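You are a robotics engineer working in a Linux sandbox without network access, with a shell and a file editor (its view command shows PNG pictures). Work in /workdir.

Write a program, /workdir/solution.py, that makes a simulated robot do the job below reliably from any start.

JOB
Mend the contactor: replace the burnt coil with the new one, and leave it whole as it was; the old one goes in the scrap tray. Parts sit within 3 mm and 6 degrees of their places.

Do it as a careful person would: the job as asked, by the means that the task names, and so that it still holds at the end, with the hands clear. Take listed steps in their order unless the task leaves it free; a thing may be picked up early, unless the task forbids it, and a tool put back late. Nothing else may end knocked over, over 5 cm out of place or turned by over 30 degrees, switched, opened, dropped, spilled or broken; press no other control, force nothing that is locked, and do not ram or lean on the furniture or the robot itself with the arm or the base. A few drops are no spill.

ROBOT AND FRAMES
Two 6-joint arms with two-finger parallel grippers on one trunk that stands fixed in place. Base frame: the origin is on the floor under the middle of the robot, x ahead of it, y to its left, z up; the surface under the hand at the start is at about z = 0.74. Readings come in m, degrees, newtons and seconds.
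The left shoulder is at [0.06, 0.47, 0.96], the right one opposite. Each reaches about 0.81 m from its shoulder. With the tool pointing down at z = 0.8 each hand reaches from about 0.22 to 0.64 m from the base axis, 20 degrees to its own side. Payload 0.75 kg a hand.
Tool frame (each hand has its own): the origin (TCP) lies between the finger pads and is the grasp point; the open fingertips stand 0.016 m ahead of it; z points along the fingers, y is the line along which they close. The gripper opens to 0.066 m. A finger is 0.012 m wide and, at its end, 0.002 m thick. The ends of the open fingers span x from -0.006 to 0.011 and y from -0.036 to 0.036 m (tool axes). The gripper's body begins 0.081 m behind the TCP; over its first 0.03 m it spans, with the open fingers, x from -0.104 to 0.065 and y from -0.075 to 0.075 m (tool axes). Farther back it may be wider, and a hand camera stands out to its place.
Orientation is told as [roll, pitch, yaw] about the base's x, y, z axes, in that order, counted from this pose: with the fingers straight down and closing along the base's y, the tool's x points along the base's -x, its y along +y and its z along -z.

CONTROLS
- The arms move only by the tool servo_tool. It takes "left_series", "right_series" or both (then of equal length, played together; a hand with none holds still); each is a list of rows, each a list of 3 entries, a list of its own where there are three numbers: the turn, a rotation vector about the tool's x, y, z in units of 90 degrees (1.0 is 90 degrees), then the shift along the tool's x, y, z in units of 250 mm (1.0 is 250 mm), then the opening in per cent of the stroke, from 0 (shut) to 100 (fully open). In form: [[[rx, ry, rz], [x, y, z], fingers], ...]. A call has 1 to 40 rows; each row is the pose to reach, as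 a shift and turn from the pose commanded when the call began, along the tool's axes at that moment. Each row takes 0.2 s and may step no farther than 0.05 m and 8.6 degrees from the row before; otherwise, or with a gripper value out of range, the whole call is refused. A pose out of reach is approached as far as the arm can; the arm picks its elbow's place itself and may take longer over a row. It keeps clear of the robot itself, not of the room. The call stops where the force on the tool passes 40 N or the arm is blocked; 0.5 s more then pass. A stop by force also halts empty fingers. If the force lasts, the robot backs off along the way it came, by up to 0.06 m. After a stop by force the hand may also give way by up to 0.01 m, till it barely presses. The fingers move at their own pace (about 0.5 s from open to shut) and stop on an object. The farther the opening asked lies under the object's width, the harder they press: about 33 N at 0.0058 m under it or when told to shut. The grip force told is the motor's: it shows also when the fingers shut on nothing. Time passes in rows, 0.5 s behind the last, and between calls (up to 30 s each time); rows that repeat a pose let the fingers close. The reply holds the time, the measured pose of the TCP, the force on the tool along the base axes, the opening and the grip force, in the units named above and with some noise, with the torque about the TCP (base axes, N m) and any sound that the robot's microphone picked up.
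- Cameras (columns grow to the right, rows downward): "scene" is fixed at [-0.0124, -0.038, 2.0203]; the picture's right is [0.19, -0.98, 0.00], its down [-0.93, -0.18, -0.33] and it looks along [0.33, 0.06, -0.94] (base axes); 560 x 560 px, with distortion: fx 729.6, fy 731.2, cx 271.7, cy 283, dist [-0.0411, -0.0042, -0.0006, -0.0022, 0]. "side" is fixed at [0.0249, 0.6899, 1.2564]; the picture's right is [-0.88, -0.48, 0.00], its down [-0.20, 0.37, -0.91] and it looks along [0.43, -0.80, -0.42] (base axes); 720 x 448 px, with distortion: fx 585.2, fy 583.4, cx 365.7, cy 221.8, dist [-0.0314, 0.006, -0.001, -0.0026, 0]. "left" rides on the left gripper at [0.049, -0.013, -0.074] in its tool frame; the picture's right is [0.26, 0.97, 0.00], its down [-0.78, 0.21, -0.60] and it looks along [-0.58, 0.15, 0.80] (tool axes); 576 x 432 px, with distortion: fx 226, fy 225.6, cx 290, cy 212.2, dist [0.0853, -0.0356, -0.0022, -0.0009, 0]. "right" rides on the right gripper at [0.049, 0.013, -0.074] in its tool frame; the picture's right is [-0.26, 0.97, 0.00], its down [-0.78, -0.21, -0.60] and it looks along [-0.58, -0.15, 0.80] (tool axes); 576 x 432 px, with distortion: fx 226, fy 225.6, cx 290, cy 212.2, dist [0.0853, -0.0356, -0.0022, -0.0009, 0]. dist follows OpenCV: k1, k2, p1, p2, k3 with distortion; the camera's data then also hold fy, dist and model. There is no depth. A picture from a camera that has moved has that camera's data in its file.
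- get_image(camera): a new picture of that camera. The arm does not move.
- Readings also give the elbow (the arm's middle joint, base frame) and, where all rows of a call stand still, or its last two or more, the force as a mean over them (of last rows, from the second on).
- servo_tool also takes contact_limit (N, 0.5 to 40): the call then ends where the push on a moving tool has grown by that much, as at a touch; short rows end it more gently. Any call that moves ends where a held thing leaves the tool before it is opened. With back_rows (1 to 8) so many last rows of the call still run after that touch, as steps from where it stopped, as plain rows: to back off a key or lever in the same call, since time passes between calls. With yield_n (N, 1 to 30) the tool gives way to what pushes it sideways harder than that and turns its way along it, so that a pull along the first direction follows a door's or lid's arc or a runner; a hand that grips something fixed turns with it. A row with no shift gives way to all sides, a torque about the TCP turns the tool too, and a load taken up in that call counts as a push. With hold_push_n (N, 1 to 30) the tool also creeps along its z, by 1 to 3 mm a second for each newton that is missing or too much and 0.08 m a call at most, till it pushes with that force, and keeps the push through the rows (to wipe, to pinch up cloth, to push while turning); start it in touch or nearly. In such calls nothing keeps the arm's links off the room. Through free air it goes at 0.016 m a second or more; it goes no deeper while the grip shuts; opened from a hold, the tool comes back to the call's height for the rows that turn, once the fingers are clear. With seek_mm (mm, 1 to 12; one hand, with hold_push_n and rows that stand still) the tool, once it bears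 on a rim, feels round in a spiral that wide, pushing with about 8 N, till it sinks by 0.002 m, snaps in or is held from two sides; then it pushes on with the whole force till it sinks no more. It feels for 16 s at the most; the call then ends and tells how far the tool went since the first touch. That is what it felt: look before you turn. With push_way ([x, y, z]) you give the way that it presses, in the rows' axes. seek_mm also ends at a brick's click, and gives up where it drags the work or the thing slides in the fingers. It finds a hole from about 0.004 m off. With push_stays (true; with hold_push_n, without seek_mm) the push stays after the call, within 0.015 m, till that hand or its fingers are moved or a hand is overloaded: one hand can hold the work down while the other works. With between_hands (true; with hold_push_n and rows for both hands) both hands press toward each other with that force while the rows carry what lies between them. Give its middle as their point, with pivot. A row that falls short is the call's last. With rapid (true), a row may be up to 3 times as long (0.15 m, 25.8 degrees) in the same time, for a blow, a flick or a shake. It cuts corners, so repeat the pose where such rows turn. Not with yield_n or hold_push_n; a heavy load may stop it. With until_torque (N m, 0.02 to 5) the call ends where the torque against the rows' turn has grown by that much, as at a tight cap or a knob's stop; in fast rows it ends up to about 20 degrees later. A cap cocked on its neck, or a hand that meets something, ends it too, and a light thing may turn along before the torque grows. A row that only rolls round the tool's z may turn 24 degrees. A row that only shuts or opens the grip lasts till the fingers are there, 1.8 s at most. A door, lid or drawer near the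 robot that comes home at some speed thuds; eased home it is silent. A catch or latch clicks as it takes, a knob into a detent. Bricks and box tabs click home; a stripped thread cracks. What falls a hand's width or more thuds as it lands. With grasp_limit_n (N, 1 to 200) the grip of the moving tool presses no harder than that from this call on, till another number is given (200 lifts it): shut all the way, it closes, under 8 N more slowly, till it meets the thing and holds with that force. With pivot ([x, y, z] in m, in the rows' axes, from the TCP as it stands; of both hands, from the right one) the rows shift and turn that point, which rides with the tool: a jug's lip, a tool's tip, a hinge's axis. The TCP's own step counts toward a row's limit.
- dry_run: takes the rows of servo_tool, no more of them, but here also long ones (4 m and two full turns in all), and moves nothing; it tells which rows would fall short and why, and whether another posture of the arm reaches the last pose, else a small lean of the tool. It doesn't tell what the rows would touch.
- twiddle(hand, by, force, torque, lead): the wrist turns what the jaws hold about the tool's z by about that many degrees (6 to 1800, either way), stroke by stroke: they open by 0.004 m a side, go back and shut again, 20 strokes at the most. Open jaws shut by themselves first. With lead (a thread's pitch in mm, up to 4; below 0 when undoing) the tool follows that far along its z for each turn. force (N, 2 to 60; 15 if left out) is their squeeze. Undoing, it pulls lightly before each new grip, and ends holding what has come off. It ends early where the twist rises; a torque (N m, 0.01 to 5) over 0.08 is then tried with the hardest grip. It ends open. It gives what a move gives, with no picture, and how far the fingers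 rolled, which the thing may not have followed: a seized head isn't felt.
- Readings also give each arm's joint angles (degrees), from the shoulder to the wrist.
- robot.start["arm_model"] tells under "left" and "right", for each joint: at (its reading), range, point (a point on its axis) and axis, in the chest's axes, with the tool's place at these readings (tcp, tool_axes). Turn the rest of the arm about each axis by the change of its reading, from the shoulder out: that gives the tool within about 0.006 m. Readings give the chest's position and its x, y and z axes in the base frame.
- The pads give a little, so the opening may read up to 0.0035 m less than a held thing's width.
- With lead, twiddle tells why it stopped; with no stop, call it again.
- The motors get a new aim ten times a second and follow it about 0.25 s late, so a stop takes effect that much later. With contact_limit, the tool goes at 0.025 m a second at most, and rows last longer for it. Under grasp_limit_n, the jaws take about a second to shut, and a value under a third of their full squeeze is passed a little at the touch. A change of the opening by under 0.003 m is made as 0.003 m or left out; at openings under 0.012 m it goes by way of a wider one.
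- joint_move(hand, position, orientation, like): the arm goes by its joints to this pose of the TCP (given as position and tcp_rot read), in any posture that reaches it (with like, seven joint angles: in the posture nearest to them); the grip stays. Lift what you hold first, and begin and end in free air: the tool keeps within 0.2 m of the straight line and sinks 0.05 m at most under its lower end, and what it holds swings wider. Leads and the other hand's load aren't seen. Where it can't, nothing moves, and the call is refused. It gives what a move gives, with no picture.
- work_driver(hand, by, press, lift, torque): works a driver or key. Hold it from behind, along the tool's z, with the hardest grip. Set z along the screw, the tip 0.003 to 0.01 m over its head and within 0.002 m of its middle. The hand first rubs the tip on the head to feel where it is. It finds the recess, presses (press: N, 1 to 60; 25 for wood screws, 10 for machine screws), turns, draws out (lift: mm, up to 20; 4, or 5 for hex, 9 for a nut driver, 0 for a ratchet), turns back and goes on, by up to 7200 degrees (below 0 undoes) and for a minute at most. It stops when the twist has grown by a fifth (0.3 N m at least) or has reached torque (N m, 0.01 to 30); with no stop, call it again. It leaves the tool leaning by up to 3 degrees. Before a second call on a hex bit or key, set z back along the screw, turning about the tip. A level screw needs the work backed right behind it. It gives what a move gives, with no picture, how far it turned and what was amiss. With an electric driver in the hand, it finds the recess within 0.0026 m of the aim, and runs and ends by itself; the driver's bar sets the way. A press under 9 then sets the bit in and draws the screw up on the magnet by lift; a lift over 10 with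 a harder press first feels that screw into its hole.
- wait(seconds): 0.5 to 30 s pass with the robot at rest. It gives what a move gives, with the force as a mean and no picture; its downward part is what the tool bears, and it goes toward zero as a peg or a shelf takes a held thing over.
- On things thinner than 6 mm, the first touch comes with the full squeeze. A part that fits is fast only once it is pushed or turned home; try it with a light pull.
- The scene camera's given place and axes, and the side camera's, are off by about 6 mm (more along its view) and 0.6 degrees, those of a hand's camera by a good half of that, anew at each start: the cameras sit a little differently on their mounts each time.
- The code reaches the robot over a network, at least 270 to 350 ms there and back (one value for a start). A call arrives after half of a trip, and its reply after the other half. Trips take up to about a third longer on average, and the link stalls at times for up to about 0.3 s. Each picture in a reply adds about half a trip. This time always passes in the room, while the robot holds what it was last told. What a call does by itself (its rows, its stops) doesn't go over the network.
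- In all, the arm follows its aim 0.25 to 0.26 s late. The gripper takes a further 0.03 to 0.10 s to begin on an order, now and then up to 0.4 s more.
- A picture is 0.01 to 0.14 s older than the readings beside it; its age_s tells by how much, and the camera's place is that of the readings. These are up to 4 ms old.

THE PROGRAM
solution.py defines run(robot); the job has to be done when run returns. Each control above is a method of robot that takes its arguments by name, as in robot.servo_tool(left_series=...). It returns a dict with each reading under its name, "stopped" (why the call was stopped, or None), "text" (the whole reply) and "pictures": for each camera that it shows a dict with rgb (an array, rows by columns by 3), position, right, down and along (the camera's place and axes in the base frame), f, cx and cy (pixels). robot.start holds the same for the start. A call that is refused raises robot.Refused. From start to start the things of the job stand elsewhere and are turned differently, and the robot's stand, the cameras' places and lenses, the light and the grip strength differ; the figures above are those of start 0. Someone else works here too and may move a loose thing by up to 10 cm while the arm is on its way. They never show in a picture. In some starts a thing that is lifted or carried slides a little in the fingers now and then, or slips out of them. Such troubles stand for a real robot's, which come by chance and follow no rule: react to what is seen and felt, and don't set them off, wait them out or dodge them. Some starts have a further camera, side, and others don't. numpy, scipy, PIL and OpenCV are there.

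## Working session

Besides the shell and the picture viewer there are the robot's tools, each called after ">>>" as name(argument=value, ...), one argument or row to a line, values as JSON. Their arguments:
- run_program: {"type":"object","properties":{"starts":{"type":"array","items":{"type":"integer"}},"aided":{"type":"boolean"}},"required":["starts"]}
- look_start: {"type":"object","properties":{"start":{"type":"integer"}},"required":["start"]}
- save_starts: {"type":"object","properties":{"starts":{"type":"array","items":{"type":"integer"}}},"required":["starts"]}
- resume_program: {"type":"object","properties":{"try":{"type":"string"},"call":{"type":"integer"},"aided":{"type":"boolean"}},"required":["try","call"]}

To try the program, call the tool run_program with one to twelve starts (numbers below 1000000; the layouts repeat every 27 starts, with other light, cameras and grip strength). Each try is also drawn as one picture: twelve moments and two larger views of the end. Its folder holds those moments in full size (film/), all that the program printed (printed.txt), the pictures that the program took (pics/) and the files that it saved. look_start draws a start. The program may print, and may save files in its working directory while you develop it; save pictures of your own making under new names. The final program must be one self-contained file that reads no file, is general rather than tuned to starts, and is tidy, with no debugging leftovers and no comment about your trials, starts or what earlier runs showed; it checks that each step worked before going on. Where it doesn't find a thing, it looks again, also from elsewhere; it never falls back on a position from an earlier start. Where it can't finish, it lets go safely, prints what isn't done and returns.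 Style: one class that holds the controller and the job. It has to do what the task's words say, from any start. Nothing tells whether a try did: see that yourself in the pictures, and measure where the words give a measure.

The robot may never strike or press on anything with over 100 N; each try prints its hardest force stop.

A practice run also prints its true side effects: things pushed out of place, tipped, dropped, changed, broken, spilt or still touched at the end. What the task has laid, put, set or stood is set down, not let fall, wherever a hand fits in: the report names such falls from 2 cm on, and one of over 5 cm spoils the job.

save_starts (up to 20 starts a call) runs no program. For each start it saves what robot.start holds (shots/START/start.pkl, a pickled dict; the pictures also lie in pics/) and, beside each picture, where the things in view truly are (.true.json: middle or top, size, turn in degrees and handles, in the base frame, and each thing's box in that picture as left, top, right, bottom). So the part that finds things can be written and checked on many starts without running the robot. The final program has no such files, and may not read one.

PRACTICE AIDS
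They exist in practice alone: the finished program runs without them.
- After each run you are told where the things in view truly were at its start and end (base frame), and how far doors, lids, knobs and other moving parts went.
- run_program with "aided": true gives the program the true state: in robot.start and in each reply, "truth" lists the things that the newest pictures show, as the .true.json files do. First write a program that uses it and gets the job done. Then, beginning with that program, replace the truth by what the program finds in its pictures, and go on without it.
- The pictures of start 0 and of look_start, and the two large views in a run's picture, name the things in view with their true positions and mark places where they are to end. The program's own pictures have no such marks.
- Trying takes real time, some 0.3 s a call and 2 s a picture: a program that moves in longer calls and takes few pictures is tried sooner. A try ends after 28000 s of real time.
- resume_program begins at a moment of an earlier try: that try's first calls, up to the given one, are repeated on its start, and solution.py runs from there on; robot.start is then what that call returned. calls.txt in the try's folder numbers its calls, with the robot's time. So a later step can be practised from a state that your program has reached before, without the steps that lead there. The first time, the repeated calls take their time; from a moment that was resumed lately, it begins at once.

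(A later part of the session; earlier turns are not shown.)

```bash
cd /workdir && ls && ls runs | tail -30 && cat dev/log.sh && dev/log.sh 023_start70 | head -150
```

```text
__pycache__
core.py
dev
pics
runs
shots
solution.py
src
src_v009
src_v012
src_v016
src_v017
src_v020
src_v022
start0
020_start44
020_start45
020_start46
020_start47
020_start48
021_start43
022_start49
022_start50
022_start51
022_start52
022_start53
022_start54
022_start55
022_start56
022_start57
022_start58
022_start59
022_start60
023_start61
023_start62
023_start63
023_start64
023_start65
023_start66
023_start67
023_start68
023_start69
023_start70
023_start71
023_start72
#!/bin/bash
for r in /workdir/runs/$1; do echo == $r; f=$r/log.txt; [ -f $f ] || f=$r/printed.txt; grep -v "mv t" $f | grep -v "   fit" | grep -v "   mount" | cut -c1-${2:-170}; done
== /workdir/runs/023_start70
  t=8 p0 SEARCH base 0.73/433 [408.1   49.64] up=[0. 0. 1.]; 0.37/368 [ 640.78 -125.59] up=[0. 0. 1.]; 0.24/354 [655.76 185.23] up=[0. 0. 1.];
  t=8 p0 SEARCH tray 0.78/193 [ 379.65 -109.22] up=[0. 0. 1.]; 0.25/189 [ 442.55 -170.48] up=[0. 0. 1.]; 0.21/196 [ 339.76 -172.09] up=[0. 0. 1.];
  t=8 p0 SEARCH new coil 0.85/122 [ 321.81 -217.73] up=[0. 0. 1.]; 0.85/122 [ 322.19 -217.89] up=[0. 0. 1.]; 0.86/122 [ 321.85 -218.14] up=[0. 0. 1.];
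t=8 call 3 p1 PLAN cover->aside left via=aside up=[0. 0. 1.]>[0. 0. 1.] from [408.1   50.31 822.16] lean 10 span 0.522 roll 46 to [400.   240.66 770.16] lean 10 span 0.39
  t=32 descend touch=False e=[ 0.41 -0.62  0.32] F=[-1.5, 2.3, 4.7]
  t=34 grip 55.0 F=[-10.2, 12.7, 4.6] skew=[-1.06  4.96  4.21] off=[11.11 13.78  3.58]
  t=37 call 14 HEARD pop STOP None F=[2.6, -2.4, 5.6] w=55.0
  t=42 descend touch=True e=[ 1.11 -0.1  27.59] F=[-2.3, 1.6, 16.8]
t=48 call 24 p5 PLAN carrier->aside left via=aside up=[0. 0. 1.]>[0. 0. 1.] from [408.1   50.31 817.16] lean 10 span 0.522 roll 45 to [280.   140.66 764.16] lean 10 span 
  t=61 descend touch=False e=[ 0.19 -0.55  1.04] F=[-0.6, 3.2, 5.4]
  t=62 grip 31.2 F=[3.3, -3.2, 6.8] skew=[-1.13  5.06  4.39] off=[11.39 14.06  3.8 ]
  t=72 descend touch=True e=[ 1.63 -2.66 23.34] F=[-0.5, 2.4, 13.2]
t=77 call 45 p9 PLAN armature->aside left via=aside up=[0. 0. 1.]>[0. 0. 1.] from [408.1   50.31 810.26] lean 10 span 0.521 roll 46 to [500.   240.66 764.16] lean 10 span
  t=88 descend touch=False e=[ 0.04 -0.53 -0.25] F=[1.4, -2.7, 6.3]
  t=90 grip 19.5 F=[-4.1, 2.9, 5.8] skew=[-0.79  5.17  4.51] off=[11.54 14.18  3.41]
  t=100 descend touch=True e=[ 1.67 -1.42 22.57] F=[-2.4, 1.3, 12.6]
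t=105 call 65 p13 PLAN burnt coil->tray right via=tray up=[0. 0. 1.]>[0. 0. 1.] from [408.1   42.81 780.84] lean 30 span 0.540 roll -58 to [ 372.86 -110.01  772.84] lean 
  t=127 descend touch=False e=[0.42 0.03 0.81] F=[-3.9, -6.7, 4.6]
  t=128 grip 47.5 F=[-7.3, -10.0, 4.9] skew=[ 0.91  2.46 -4.35] off=[9.62 2.24 4.25]
  t=136 p15 grip moved [0.52 0.09 1.95] [ 0.1   2.81 -0.11]
  t=141 descend touch=True e=[-0.16 -0.46 23.93] F=[-2.3, -7.0, 12.7]
t=146 call 87 p17 PLAN new coil->seat right via=seat up=[0. 0. 1.]>[0. 0. 1.] from [ 321.66 -210.89  768.84] lean 30 span 0.443 roll 155 to [408.1   42.81 780.84] lean 30
Trouble: the new coil is not where it was expected.
  t=167 p18 SEARCH new coil 0.87/127 [ 407.51 -259.44] up=[0. 0. 1.]; 0.88/127 [ 407.82 -259.38] up=[0. 0. 1.]; 0.87/127 [ 407.27 -259.6 ] up=[0. 0. 1.];
  t=173 p19 SEARCH new coil 0.87/280 [ 373.01 -111.17] up=[0. 0. 1.]; 0.77/270 [ 405.8  -261.86] up=[0. 0. 1.]; 0.79/238 [ 406.03 -261.64] up=[0. 0. 1.]; 0.76/252 [ 405.7
t=173 call 97 p20 PLAN new coil->seat right via=aside up=[0. 0. 1.]>[0. 0. 1.] from [ 373.92 -111.07  774.15] lean 5 span 0.464 roll 47 to [280.    20.92 770.15] lean 5 s
  t=209 descend touch=False e=[-1.54 -1.13 -0.8 ] F=[-3.2, -4.8, 5.2]
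  t=214 grip 47.5 F=[-7.2, -7.9, 4.1] skew=[ 1.87  0.84 -4.21] off=[9.78 2.58 3.25]
  t=224 descend touch=True e=[ 2.01  2.05 26.13] F=[-6.8, -16.8, 10.9]
t=230 call 123 p24 PLAN new coil->seat left via=seat up=[-0. -0.  1.]>[0. 0. 1.] from [282.32  23.42 770.16] lean 10 span 0.468 roll 31 to [408.1   50.31 782.16] lean 10 
  t=255 descend touch=False e=[-0.52  0.98 -0.19] F=[-2.5, 7.2, 5.7]
  t=259 grip 47.3 F=[0.2, 1.1, 4.5] skew=[-0.14  4.58  4.53] off=[11.54 14.18  3.27]
  t=269 p28 entered [ 0.66 -0.46 31.6 ] [-0.35  0.36  0.11]
  t=282 descend touch=True e=[ 1.16 -1.57  8.5 ] F=[-11.0, 13.5, 13.6]
  t=282 sunk True [ 0.86 -1.42  0.49] [ 0.29  0.55 -0.24]
  t=287 SEATED? new coil [ 0.4  -0.68  0.14] [0.   0.01 0.24]
t=287 call 159 p30 PLAN armature->seat left via=seat up=[ 0. -0.  1.]>[0. 0. 1.] from [503.33 238.45 764.16] lean 10 span 0.484 roll 73 to [408.1   50.31 810.26] lean 10 
  t=298 descend touch=False e=[0.76 0.19 1.39] F=[4.4, -0.7, 6.2]
  t=301 grip 19.5 F=[-4.2, 3.0, 6.0] skew=[-2.12  3.13  3.67] off=[10.8  13.08  7.05]
  t=302 p32 grip moved [-0.62  0.07 -1.58] [-0.07 -0.64  0.22]
  t=313 p34 entered [0.26 0.43 7.76] [ 0.39  0.15 -0.  ]
  t=318 descend touch=True e=[ 0.22 -1.02  6.86] F=[-11.7, 15.7, 11.1]
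  t=318 sunk True [ 0.12 -0.94 -1.14] [ 0.23  0.27 -0.23]
  t=323 SEATED? armature [ 0.7  -0.48  0.06] [-0.    0.   -0.13]
t=323 call 187 p36 PLAN carrier->seat left via=seat up=[ 0. -0.  1.]>[0. 0. 1.] from [283.06 139.22 764.16] lean 10 span 0.371 roll 39 to [408.1   50.31 817.16] lean 10 s
  t=334 descend touch=False e=[-0.02 -0.26 -0.23] F=[-3.0, 4.3, 5.9]
  t=336 grip 31.2 F=[-4.0, 6.2, 5.1] skew=[-0.43  3.77  3.73] off=[10.8  13.08  3.03]
  t=348 p40 entered [0.59 0.74 5.22] [ 0.41  0.37 -0.11]
  t=351 descend touch=True e=[ 1.05 -1.84  7.43] F=[-15.6, 18.6, 9.5]
  t=351 sunk True [ 0.84 -1.87 -0.57] [-0.08  0.47 -0.02]
  t=357 SEATED? carrier [ 0.59 -1.62  0.22] [0.   0.01 0.02]
t=357 call 213 p42 PLAN cover->seat left via=seat up=[-0.  0.  1.]>[0. 0. 1.] from [401.97 261.58 770.15] lean 5 span 0.392 roll 61 to [408.08  70.72 822.15] lean 5 span 
  t=369 descend touch=False e=[-0.01 -0.31  0.22] F=[-4.6, 3.6, 5.2]
  t=371 grip 55.0 F=[-2.8, 1.7, 8.2] skew=[-1.62  2.97  3.68] off=[10.8  13.08  2.67]
  t=391 p47 entered [ 0.05 -0.9   5.73] [-0.48 -0.23  0.08]
  t=397 descend touch=True e=[ 0.59 -0.13 10.55] F=[-15.2, 18.7, 12.2]
  t=397 sunk True [ 0.36 -0.06  2.51] [ 0.13  0.3  -0.17]
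  t=403 SEATED? cover [-0.07 -0.19  0.54] [ 0.01 -0.   -0.27]
  t=407 grip 0.0 F=[6.3, -7.8, -6.8] skew=[-1.53  4.96  3.97] off=[ 9.89 14.5   4.06]
  t=417 call 253 HEARD snap STOP None F=[2.1, -4.2, 23.8] w=0.0
END t 426.5 calls 257 pics 49 cpu 76
```

```bash
cd /workdir && cat src/a_geometry.py src/b_vision.py
```

```text
"""Mend a contactor: open it, swap its burnt coil for the new one and close it again.

Every thing is known as a set of coloured boxes. The scene camera finds the things, and the hand
cameras fit their edges to a fraction of a millimetre for each grasp and each insertion.
Lengths are in metres and angles in radians, except in the tables of shapes (millimetres).
"""
from contextlib import suppress
from types import SimpleNamespace

import cv2
import numpy as np
from scipy.spatial.transform import Rotation

MM, DEG = 0.001, np.pi / 180
TABLE = 0.74
UP = np.array([0.0, 0.0, 1.0])


# ---------------------------------------------------------------- poses (4 x 4, or stacks of them)

def pose(rotvec=(0, 0, 0), position=(0, 0, 0)):
    rotvec, position = np.broadcast_arrays(np.array(rotvec, float), np.array(position, float))
    out = np.zeros(rotvec.shape[:-1] + (4, 4))
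    turns = Rotation.from_rotvec(rotvec.reshape(-1, 3).copy()).as_matrix()
    out[..., :3, :3] = turns.reshape(rotvec.shape + (3,))
    out[..., :3, 3], out[..., 3, 3] = position, 1
    return out


def turn(axis, angle):
    return pose(np.multiply.outer(angle, np.eye(3)["xyz".index(axis)]))


def shift(position):
    return pose(position=position)


def raised(at, height):
    return shift(np.multiply.outer(height, UP)) @ at


def about(point, rotvec):
    """A turn about an axis through the point."""
    return pose(rotvec, point) @ shift(-np.asarray(point))


def inverse(at):
    return np.linalg.inv(at)


def apply(at, points):
    return points @ np.swapaxes(at[..., :3, :3], -1, -2) + at[..., None, :3, 3]


def rotvec_of(at):
    return Rotation.from_matrix(at[..., :3, :3]).as_rotvec()


def angle_between(a, b):
    return np.linalg.norm(rotvec_of(inverse(a) @ b), axis=-1)


def wrapped(angle):
    return (angle + np.pi) % (2 * np.pi) - np.pi


def norm(vectors):
    return np.linalg.norm(vectors, axis=-1)


# ---------------------------------------------------------------- the things

COLOURS = dict(mat=(135, 175, 135), shade=(62, 90, 62), steel=(205, 200, 200), pale=(190, 182, 168),
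               dark=(62, 60, 60), iron=(105, 102, 100), red=(175, 48, 38), copper=(150, 92, 40),
               brass=(210, 168, 72), brown=(84, 58, 42), blue=(58, 105, 185), beige=(235, 212, 170),
               pink=(250, 135, 120), azure=(135, 165, 235))
TONES = {name: np.sqrt(np.array(rgb, np.float32) + 8) for name, rgb in COLOURS.items()}


def boxes(colour, x, y, z):
    """Boxes mirrored about x = 0 and y = 0; a span is a half width, or (inner, outer)."""
    def spans(span):
        return [(-span, span)] if np.isscalar(span) else [span, (-span[1], -span[0])]
    return [(colour, sx, sy, z) for sx in spans(x) for sy in spans(y)]


def body(parts, colours, symmetry, pinch=0.0, seat=0.0, rim=0.0, crisp=None):
    """A thing made of boxes, with points along its edges.

    colours are those by which it is spotted, symmetry the number of its like turns about z, pinch
    the height of the fingertips on it, seat the height of its foot in the contactor and rim the
    height at which its foot would land if it missed its guides. Of a rounded thing, crisp picks
    the points at which an edge shows.
    """
    spans = np.array([part[1:] for part in parts], float)
    low, high = spans[..., 0], spans[..., 1]
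    paint = np.array([-1] + [list(TONES).index(part[0]) for part in parts])

    def paint_at(points):
        inside = ((points[:, None] > low) & (points[:, None] < high)).all(2)
        return paint[(inside * np.arange(1, len(parts) + 1)).max(1)]

    points, ways = [], []
    for span in spans:
        for axis in np.flatnonzero(span[:, 1] - span[:, 0] >= 3):
            count = int((span[axis, 1] - span[axis, 0]) / 2)
            way, u, v = np.roll(np.eye(3), -axis, 0)
            along = np.outer(np.linspace(*span[axis], 2 * count + 1)[1::2], way)
            for corner in [u * i + v * j for i in u @ span for j in v @ span]:
                a, b, c, d = (paint_at(along + corner + 0.06 * (i * u + j * v))
                              for i in (-1, 1) for j in (-1, 1))
                flat = (a == b) & (c == d) | (a == c) & (b == d)
                edge = ~flat & (np.min([a, b, c, d], 0) < 0) & (crisp(along + corner) if crisp else True)
                points.append((along + corner)[edge])
                ways.append(np.tile(way, (edge.sum(), 1)))
    points, first = np.unique(np.vstack(points).round(1), axis=0, return_index=True)
    half = np.array([high[:, 0].max(), high[:, 1].max(), high[:, 2].max() / 2]).round() * MM
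    return SimpleNamespace(low=low * MM, high=high * MM, points=points * MM,
                           tones=np.array([TONES[part[0]] for part in parts]),
                           ways=np.vstack(ways)[first], half=half, middle=half[2] * UP,
                           colours=colours, symmetry=symmetry,
                           pinch=pinch * MM, seat=seat * MM, rim=rim * MM)


def coil(*colours):
    """A coil; its terminals lie toward -x, as does the contactor's label."""
    colour = colours[0]
    bobbin = [box for x, y, z in ((24, 23, (0.3, 2.3)), (20.6, 19.5, (2.3, 28)), (24, 23, (28, 30)))
              for box in boxes(colour, (10.5, x), y, z) + boxes(colour, 10.5, (8.5, y), z)]
    terminals = [("brass", (-24.2, -15.1), y, (30, 31.2)) for y in ((-20, -10.2), (10.2, 20))]
    return body(bobbin + terminals, colours, 1, pinch=12, seat=12, rim=46)


BODIES = {
    "base": body(boxes("steel", 50, 70, (0, 4)) + [("brass", (-44.1, -33.4), (-20, 20), (3, 4.02))]
                 + boxes("dark", 28, 50.1, (4, 12)) + boxes("dark", 28, (39, 50.1), (12, 52))
                 + boxes("dark", 23.5, (39, 45.7), (52, 57.7))
                 + boxes("dark", (11, 15.3), (32.5, 39), (12, 54))
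                 + boxes("iron", 10, (29.3, 38), (12, 46.1)) + boxes("iron", 9.6, 7.5, (12, 46.1)),
                 ("steel", "pale"), 1),
    "cover": body(boxes("pale", 28, 50, (30, 33)) + boxes("pale", (24.5, 28), 50, (0, 30))
                  + boxes("pale", 24.5, (46.5, 50), (0, 30))
                  + [box for x in (12.1, 16.2, 20.2) for y in (9, (19, 37))
                     for box in boxes("dark", (x - 0.8, x + 0.8), y, (32, 33.02))],
                  ("steel", "pale"), 2, pinch=12, seat=52, rim=58),
    "carrier": body(boxes("red", 16, 31.3, (9, 17.5)) + boxes("red", (10.8, 16), 31.3, (0, 9))
                    + [box for y in (5, (16, 25.6)) for box in boxes("red", 16, y, (17.5, 20.49))
                       + boxes("copper", 16, y, (20.49, 20.5))],
                    ("red", "copper"), 2, pinch=6, seat=53, rim=62),
    "armature": body(boxes("shade", 9.9, 37.9, (0.3, 15.69)) + boxes("iron", 9.9, 37.9, (15.69, 15.7))
                     + [box for y in (1.8, (24.4, 28)) for box in boxes("copper", 9.92, y, (6.2, 9.8))],
                     ("iron", "dark", "steel", "pale"), 2, pinch=6, seat=46.1, rim=58),
    "burnt coil": coil("brown"),
    "new coil": coil("blue", "azure"),
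    "tray": body(boxes("red", 48, 48, (0, 4)) + boxes("red", (49.9, 50), 50, (4, 30))
                 + boxes("red", 50, (49.9, 50), (4, 30))
                 + boxes("red", (50, 54), 54, (29.9, 30)) + boxes("red", 50, (50, 54), (29.9, 30)),
                 ("red", "pink"), 4,
                 crisp=lambda p: (np.abs(p[:, :2]).min(1) < 44) & (np.abs(p[:, 2] - 15) > 14)),
}
TRAY_FLOOR = 4 * MM


def corners(low, high):
    """The eight corners of each box."""
    picks = np.array([[i, j, k] for i in (0, 1) for j in (0, 1) for k in (0, 1)], bool)
    return np.where(picks, high[..., None, :], low[..., None, :])


def hull_of(name):
    """The corners of the box round a thing, those at its foot coming at the even places."""
    return corners(BODIES[name].middle - BODIES[name].half, BODIES[name].middle + BODIES[name].half)


def middle_of(name, at):
    return apply(at, BODIES[name].middle[None])[..., 0, :]


# ---------------------------------------------------------------- seeing

def disc(radius):
    return cv2.getStructuringElement(cv2.MORPH_ELLIPSE, (2 * radius + 1,) * 2)


def view_of(picture, camera=None):
    """A picture made ready for fitting; camera is its pose, if known better than it is given."""
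    if camera is None:
        axes = np.column_stack([picture[key] for key in ("right", "down", "along")])
        camera = pose(Rotation.from_matrix(axes).as_rotvec(), picture["position"])
    rgb = np.asarray(picture["rgb"], np.float32)[..., :3]
    soft = cv2.GaussianBlur(rgb, (0, 0), 1.0) + 4
    greenness = np.log(soft[..., 1] ** 2 / (soft[..., 0] * soft[..., 2]))
    green = (greenness > 0.3) & (soft[..., 1] > np.maximum(soft[..., 0], 70))
    if green.mean() > 0.02:
        rgb = rgb * (np.array(COLOURS["mat"]) / np.median(rgb[green], 0)).astype(np.float32)
    tone = np.sqrt(rgb + 8)
    view = SimpleNamespace(camera=camera, tone=tone, free=np.ones(rgb.shape[:2], np.uint8),
                           focal=np.array([picture["f"], picture.get("fy", picture["f"])]),
                           centre=np.array([picture["cx"], picture["cy"]]),
                           dist=np.array(picture.get("dist", np.zeros(5)), float))
    for key, blur in (("sharp", 0.7), ("blunt", 1.3)):
        smooth = cv2.GaussianBlur(tone, (0, 0), blur)
        slopes = [cv2.Sobel(smooth, -1, i, 1 - i, scale=1 / 8) for i in (1, 0)]
        steep = norm(np.dstack(slopes)) + 1e-6
        broad = cv2.morphologyEx(steep, cv2.MORPH_OPEN, disc(round(3 * blur + 0.5)))  # soft shadows
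        setattr(view, key, [slope * (1 - broad / steep)[..., None] for slope in slopes])
    return view


def project(view, points):
    """The pixels at which the view shows these points."""
    local = (points - view.camera[:3, 3]) @ view.camera[:3, :3]
    x, y = np.moveaxis(local[..., :2] / np.maximum(local[..., 2:], MM), -1, 0)
    k1, k2, p1, p2, k3 = view.dist
    r = np.minimum(x * x + y * y, 3.0)
    scale = 1 + r * (k1 + r * (k2 + r * k3))
    bent = np.stack([x * scale + 2 * p1 * x * y + p2 * (r + 2 * x * x),
                     y * scale + 2 * p2 * x * y + p1 * (r + 2 * y * y)], -1)
    return np.clip(bent * view.focal + view.centre, -5000, 5000)


def ground_point(view, pixel, height):
    """The point at this height that the view shows at the pixel."""
    lens = np.array([[view.focal[0], 0, view.centre[0]], [0, view.focal[1], view.centre[1]], UP])
    flat = cv2.undistortPoints(np.array([[pixel]], float), lens, view.dist).ravel()
    ray = view.camera[:3, :3] @ np.append(flat, 1)
    return view.camera[:3, 3] + ray * (height - view.camera[2, 3]) / ray[2]


def sample(image, pixels):
    """The picture's values at a 2-D array of pixel positions; zero outside it."""
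    return cv2.remap(image, pixels.astype(np.float32), None, cv2.INTER_LINEAR)


def in_sight(view, pixels):
    inside = ((pixels > 3) & (pixels < np.array(view.free.shape[::-1]) - 4)).all(-1)
    column, row = np.moveaxis((pixels * inside[..., None]).round().astype(int), -1, 0)
    return inside & (view.free[row, column] > 0)


def fill_hull(image, pixels, value):
    hull = cv2.convexHull(pixels.round().astype(np.int32))
    cv2.fillConvexPoly(image, hull, value)


def trace(eye, rays, things):
    """How far along each ray (1 is its length) the first thing lies, and that thing's tone."""
    depth, tone = np.full(len(rays), np.inf), np.tile(TONES["mat"], (len(rays), 1))
    for name, at in things.items():
        shape = BODIES[name]
        to_middle = middle_of(name, at) - eye
        near = np.flatnonzero(norm(np.cross(rays, to_middle)) < 1.05 * norm(shape.half) * norm(rays))
        start, ways = (eye - at[:3, 3]) @ at[:3, :3], (rays[near] @ at[:3, :3])[:, None] + 1e-12
        a, b = (shape.low - start) / ways, (shape.high - start) / ways
        enter, leave = np.minimum(a, b).max(2), np.maximum(a, b).min(2)
        enter[(enter > leave) | (enter < 0)] = np.inf
        first = enter.min(1) < depth[near]
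        depth[near[first]] = enter.min(1)[first]
        tone[near[first]] = shape.tones[enter.argmin(1)[first]]
    return depth, tone


def edges_at(view, points, ways, before, after):
    """Edge points in the picture, with the changes of tone that may show across each."""
    pixels = project(view, points)
    along = project(view, points + ways * MM) - pixels
    normals = along[:, ::-1] * [-1, 1] / (norm(along)[:, None] + 1e-9)
    crease = norm(after - before) < 1.5
    step = np.where(crease[:, None], 1, after - before)
    hue = step - step.mean(1, keepdims=True)  # holds under any shade or glare
    shiny = crease | (before == TONES["iron"]).all(1) | (after == TONES["iron"]).all(1)
    steps = np.stack([step, np.where(norm(hue)[:, None] > 0.8, hue, step)]
                     + [np.where(shiny[:, None], grey, step) for grey in (-1, 1)], 2)
    return SimpleNamespace(points=points, pixels=pixels, normals=normals, crease=crease, ways=ways,
                           steps=(steps / np.linalg.norm(steps, axis=1, keepdims=True)).astype(np.float32),
                           weights=np.minimum(norm(along), 2) * np.where(crease, 0.35, 1))


def outline(view, moving, fixed):
    """The edges of the moving things that the view should show."""
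    things, eye = {**fixed, **moving}, view.camera[:3, 3]
    points = np.vstack([apply(at, BODIES[name].points) for name, at in moving.items()])
    ways = np.vstack([BODIES[name].ways @ at[:3, :3].T for name, at in moving.items()])
    seen = np.flatnonzero(in_sight(view, project(view, points)))
    rays = points[seen] - eye
    clear = (1 - trace(eye, rays, things)[0]) * norm(rays) < 0.5 * MM
    seen, rays = seen[clear], rays[clear]
    across = np.cross(rays, ways[seen])
    across *= (norm(rays) / (norm(across) + 1e-9) / view.focal[0])[:, None]
    beside = rays + np.multiply.outer([-1.6, -0.3, 0.3, 1.6], across)
    tones = trace(eye, beside.reshape(-1, 3), things)[1].reshape(4, -1, 3)
    plain = (norm(tones[3] - tones[0]) < 1.5) == (norm(tones[2] - tones[1]) < 1.5)
    return edges_at(view, points[seen[plain]], ways[seen[plain]], tones[0, plain], tones[3, plain])


def response(slopes, edges, pixels, pick=slice(None)):
    """How strongly the picture shows each edge (rows) at each of several pixels (columns)."""
    across = sum(sample(slope, pixels) * edges.normals[pick, None, i, None].astype(np.float32)
                 for i, slope in enumerate(slopes))
    return (across @ edges.steps[pick]).max(2)


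def spread(at, turns, shifts):
    """Twists that tell how unsure a pose is, by the errors about and along its axes."""
    spins = at[:3, :3].T * np.array(turns)[:, None] * DEG
    slides = at[:3, :3].T * np.array(shifts)[:, None] * MM
    return np.block([[spins, np.cross(at[:3, 3], spins)], [np.zeros((3, 3)), slides]])


def twisted(twist, point):
    """The correction of a pose that a small twist stands for, exact at the point."""
    return shift(np.cross(twist[..., :3], point) + twist[..., 3:]) @ about(point, twist[..., :3])


def flow(view, points, twists):
    """Pixel motion of the points (n x 2 x k) for one unit of each twist."""
    speeds = np.cross(twists[:, None, :3], points) + twists[:, None, 3:]
    return np.moveaxis(project(view, points + 0.01 * speeds) - project(view, points), 0, -1) * 100


def scan(view, edges, twists, tries):
    """Rough matches of the edges within their spread, as (evidence, amount of each twist)."""
    total = np.cumsum(edges.weights)
    pick = np.searchsorted(total, np.linspace(0, total[-1], 162)[1:-1])
    points = edges.points[pick]
    motion = flow(view, points, twists)
    drift = motion.mean(0)
    to_shift = np.linalg.pinv(drift)
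    reach = np.clip(2.5 * norm(drift), 3, 50)
    axes = [np.arange(-np.ceil(r / 2), np.ceil(r / 2) + 1) * 2 for r in reach]
    shifts = np.stack(np.meshgrid(*axes), -1).reshape(-1, 2)
    slid = np.swapaxes(motion @ to_shift @ shifts.T, 1, 2)
    draws = np.random.default_rng(0).normal(size=(tries, len(twists)))
    draws[0] = 0
    matches = []
    for amounts in draws - draws @ drift.T @ to_shift.T:
        pixels = project(view, apply(twisted(amounts @ twists, points.mean(0)), points))
        shown = np.clip(response(view.blunt, edges, pixels[:, None] + slid, pick) / 0.5, 0, 1).mean(0)
        moves = amounts + shifts @ to_shift.T
        evidence = shown - 0.25 - 0.005 * (moves ** 2).sum(1)
        matches.append((evidence.max() * total[-1], moves[evidence.argmax()]))
    return matches


def refine(view, edges_for, twists, amounts, point):
    """Pull the edges onto the picture's; edges_for gives them for a correction of the pose."""
    for radius in (5, 3, 2, 1.5):
        edges = edges_for(twisted(amounts @ twists, point))
        if len(edges.points) < 12:
            return None
        offsets = np.arange(-radius - 0.5, radius + 0.6, 0.25)
        shown = response(view.sharp, edges,
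                         edges.pixels[:, None] + offsets[:, None] * edges.normals[:, None])
        shown, offsets, before, after = shown[:, 1:-1], offsets[1:-1], shown[:, :-2], shown[:, 2:]
        peaks = (shown >= before) & (shown > after)
        appeal = peaks * np.sqrt(np.clip(shown, 0, 1)) * np.exp(-(offsets / radius) ** 2)
        best = np.arange(len(shown)), appeal.argmax(1)
        gaps = offsets[best[1]]
        strength = np.clip((shown[best] - 0.08) / 0.3, 0, 1) * (appeal[best] > 0)
        motion = np.einsum("ni,nik->nk", edges.normals, flow(view, edges.points, twists))
        change = np.zeros(len(twists))
        for _ in range(8):
            trust = edges.weights * strength / (1 + ((gaps - motion @ change) * 4 / radius) ** 2)
            change = np.linalg.solve((motion.T * trust) @ motion + 3 * np.eye(len(twists)),
                                     (motion.T * trust) @ gaps - 3 * amounts)
        amounts = amounts + change
    matched = strength * np.clip(2.5 - 2 * np.abs(gaps - motion @ change), 0, 1)
    score = np.average(matched, weights=edges.weights)
    return SimpleNamespace(correction=twisted(amounts @ twists, point), score=score,
                           size=edges.weights.sum(), surprise=norm(amounts),
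                           evidence=(score - 0.4) * edges.weights.sum() - amounts @ amounts)


def best_match(view, models, twists, tries):
    """The best fit among several models, each a function that gives edges for a correction."""
    rough = []
    for index, edges_for in enumerate(models):
        edges = edges_for(np.eye(4))
        if len(edges.points) >= 12:
            rough += [(evidence, index, amounts, edges.points.mean(0))
                      for evidence, amounts in scan(view, edges, twists, tries)]
    fits = []
    for _, index, amounts, point in sorted(rough, key=lambda match: -match[0])[:3 + len(rough) // 12]:
        found = refine(view, models[index], twists, amounts, point)
        if found:
            found.index = index
            fits.append(found)
    return max(fits, key=lambda found: found.evidence, default=None)


def fit(view, guesses, fixed, twists, tries):
    """Fit things to the view. Each guess holds the poses of things that move as one."""
    def moved(guess, correction):
        return {name: correction @ at for name, at in guess.items()}

    models = [lambda correction, guess=guess: outline(view, moved(guess, correction), fixed)
              for guess in guesses]
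    found = best_match(view, models, twists, tries)
    if found:
        found.poses = moved(guesses[found.index], found.correction)
    return found


def best_of(fits, handicaps, least):
    """The fit that scores highest after its handicap; None if its own score is under the least."""
    merits = [found.score - handicap if found else 0 for found, handicap in zip(fits, handicaps)]
    found = fits[np.argmax(merits)]
    return found if found and found.score > least else None


def colour_map(view):
    """The name of the nearest known colour at each pixel, whatever its shading."""
    tone = cv2.GaussianBlur(view.tone, (0, 0), 0.7)
    misses = []
    for known in TONES.values():
        shade = tone @ known / (known @ known)
        misses.append(norm(tone - shade[..., None] * known) + 4 * np.maximum(np.abs(shade - 1) - 0.1, 0))
    return np.array(list(TONES))[np.argmin(misses, 0)]


def silhouette(view, things, margin):
    """The pixels that the things cover, and those within the margin of them."""
    mask = np.zeros(view.free.shape, np.uint8)
    for name, at in things.items():
        for box in corners(BODIES[name].low, BODIES[name].high):
            fill_hull(mask, project(view, apply(at, box)), 1)
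    return cv2.dilate(mask, np.ones((2 * margin + 1,) * 2, np.uint8)) > 0


def sightings(view, name, others, count):
    """Places on the table where the view shows the thing's colours in the midst of the mat."""
    shape, colours = BODIES[name], colour_map(view)
    like = np.isin(colours, shape.colours) & ~silhouette(view, others, 1) & (view.free > 0)
    distance = norm(ground_point(view, view.centre, TABLE) - view.camera[:3, 3])
    size = np.sqrt(shape.half[0] * shape.half[1]) * view.focal[0] / distance
    inner, outer = (cv2.GaussianBlur(like.astype(np.float32), (0, 0), k * size) for k in (0.6, 1.6))
    around = cv2.GaussianBlur(np.isin(colours, ("mat", "shade")).astype(np.float32), (0, 0), 1.6 * size)
    appeal = (inner - outer) * around
    places = []
    for _ in range(count):
        _, top, _, pixel = cv2.minMaxLoc(appeal)
        if top < 0.01:
            break
        places.append(ground_point(view, pixel, TABLE + 1.5 * shape.half[2]) * [1, 1, 0] + TABLE * UP)
        cv2.circle(appeal, pixel, int(1.5 * size), 0, -1)
    return places
```

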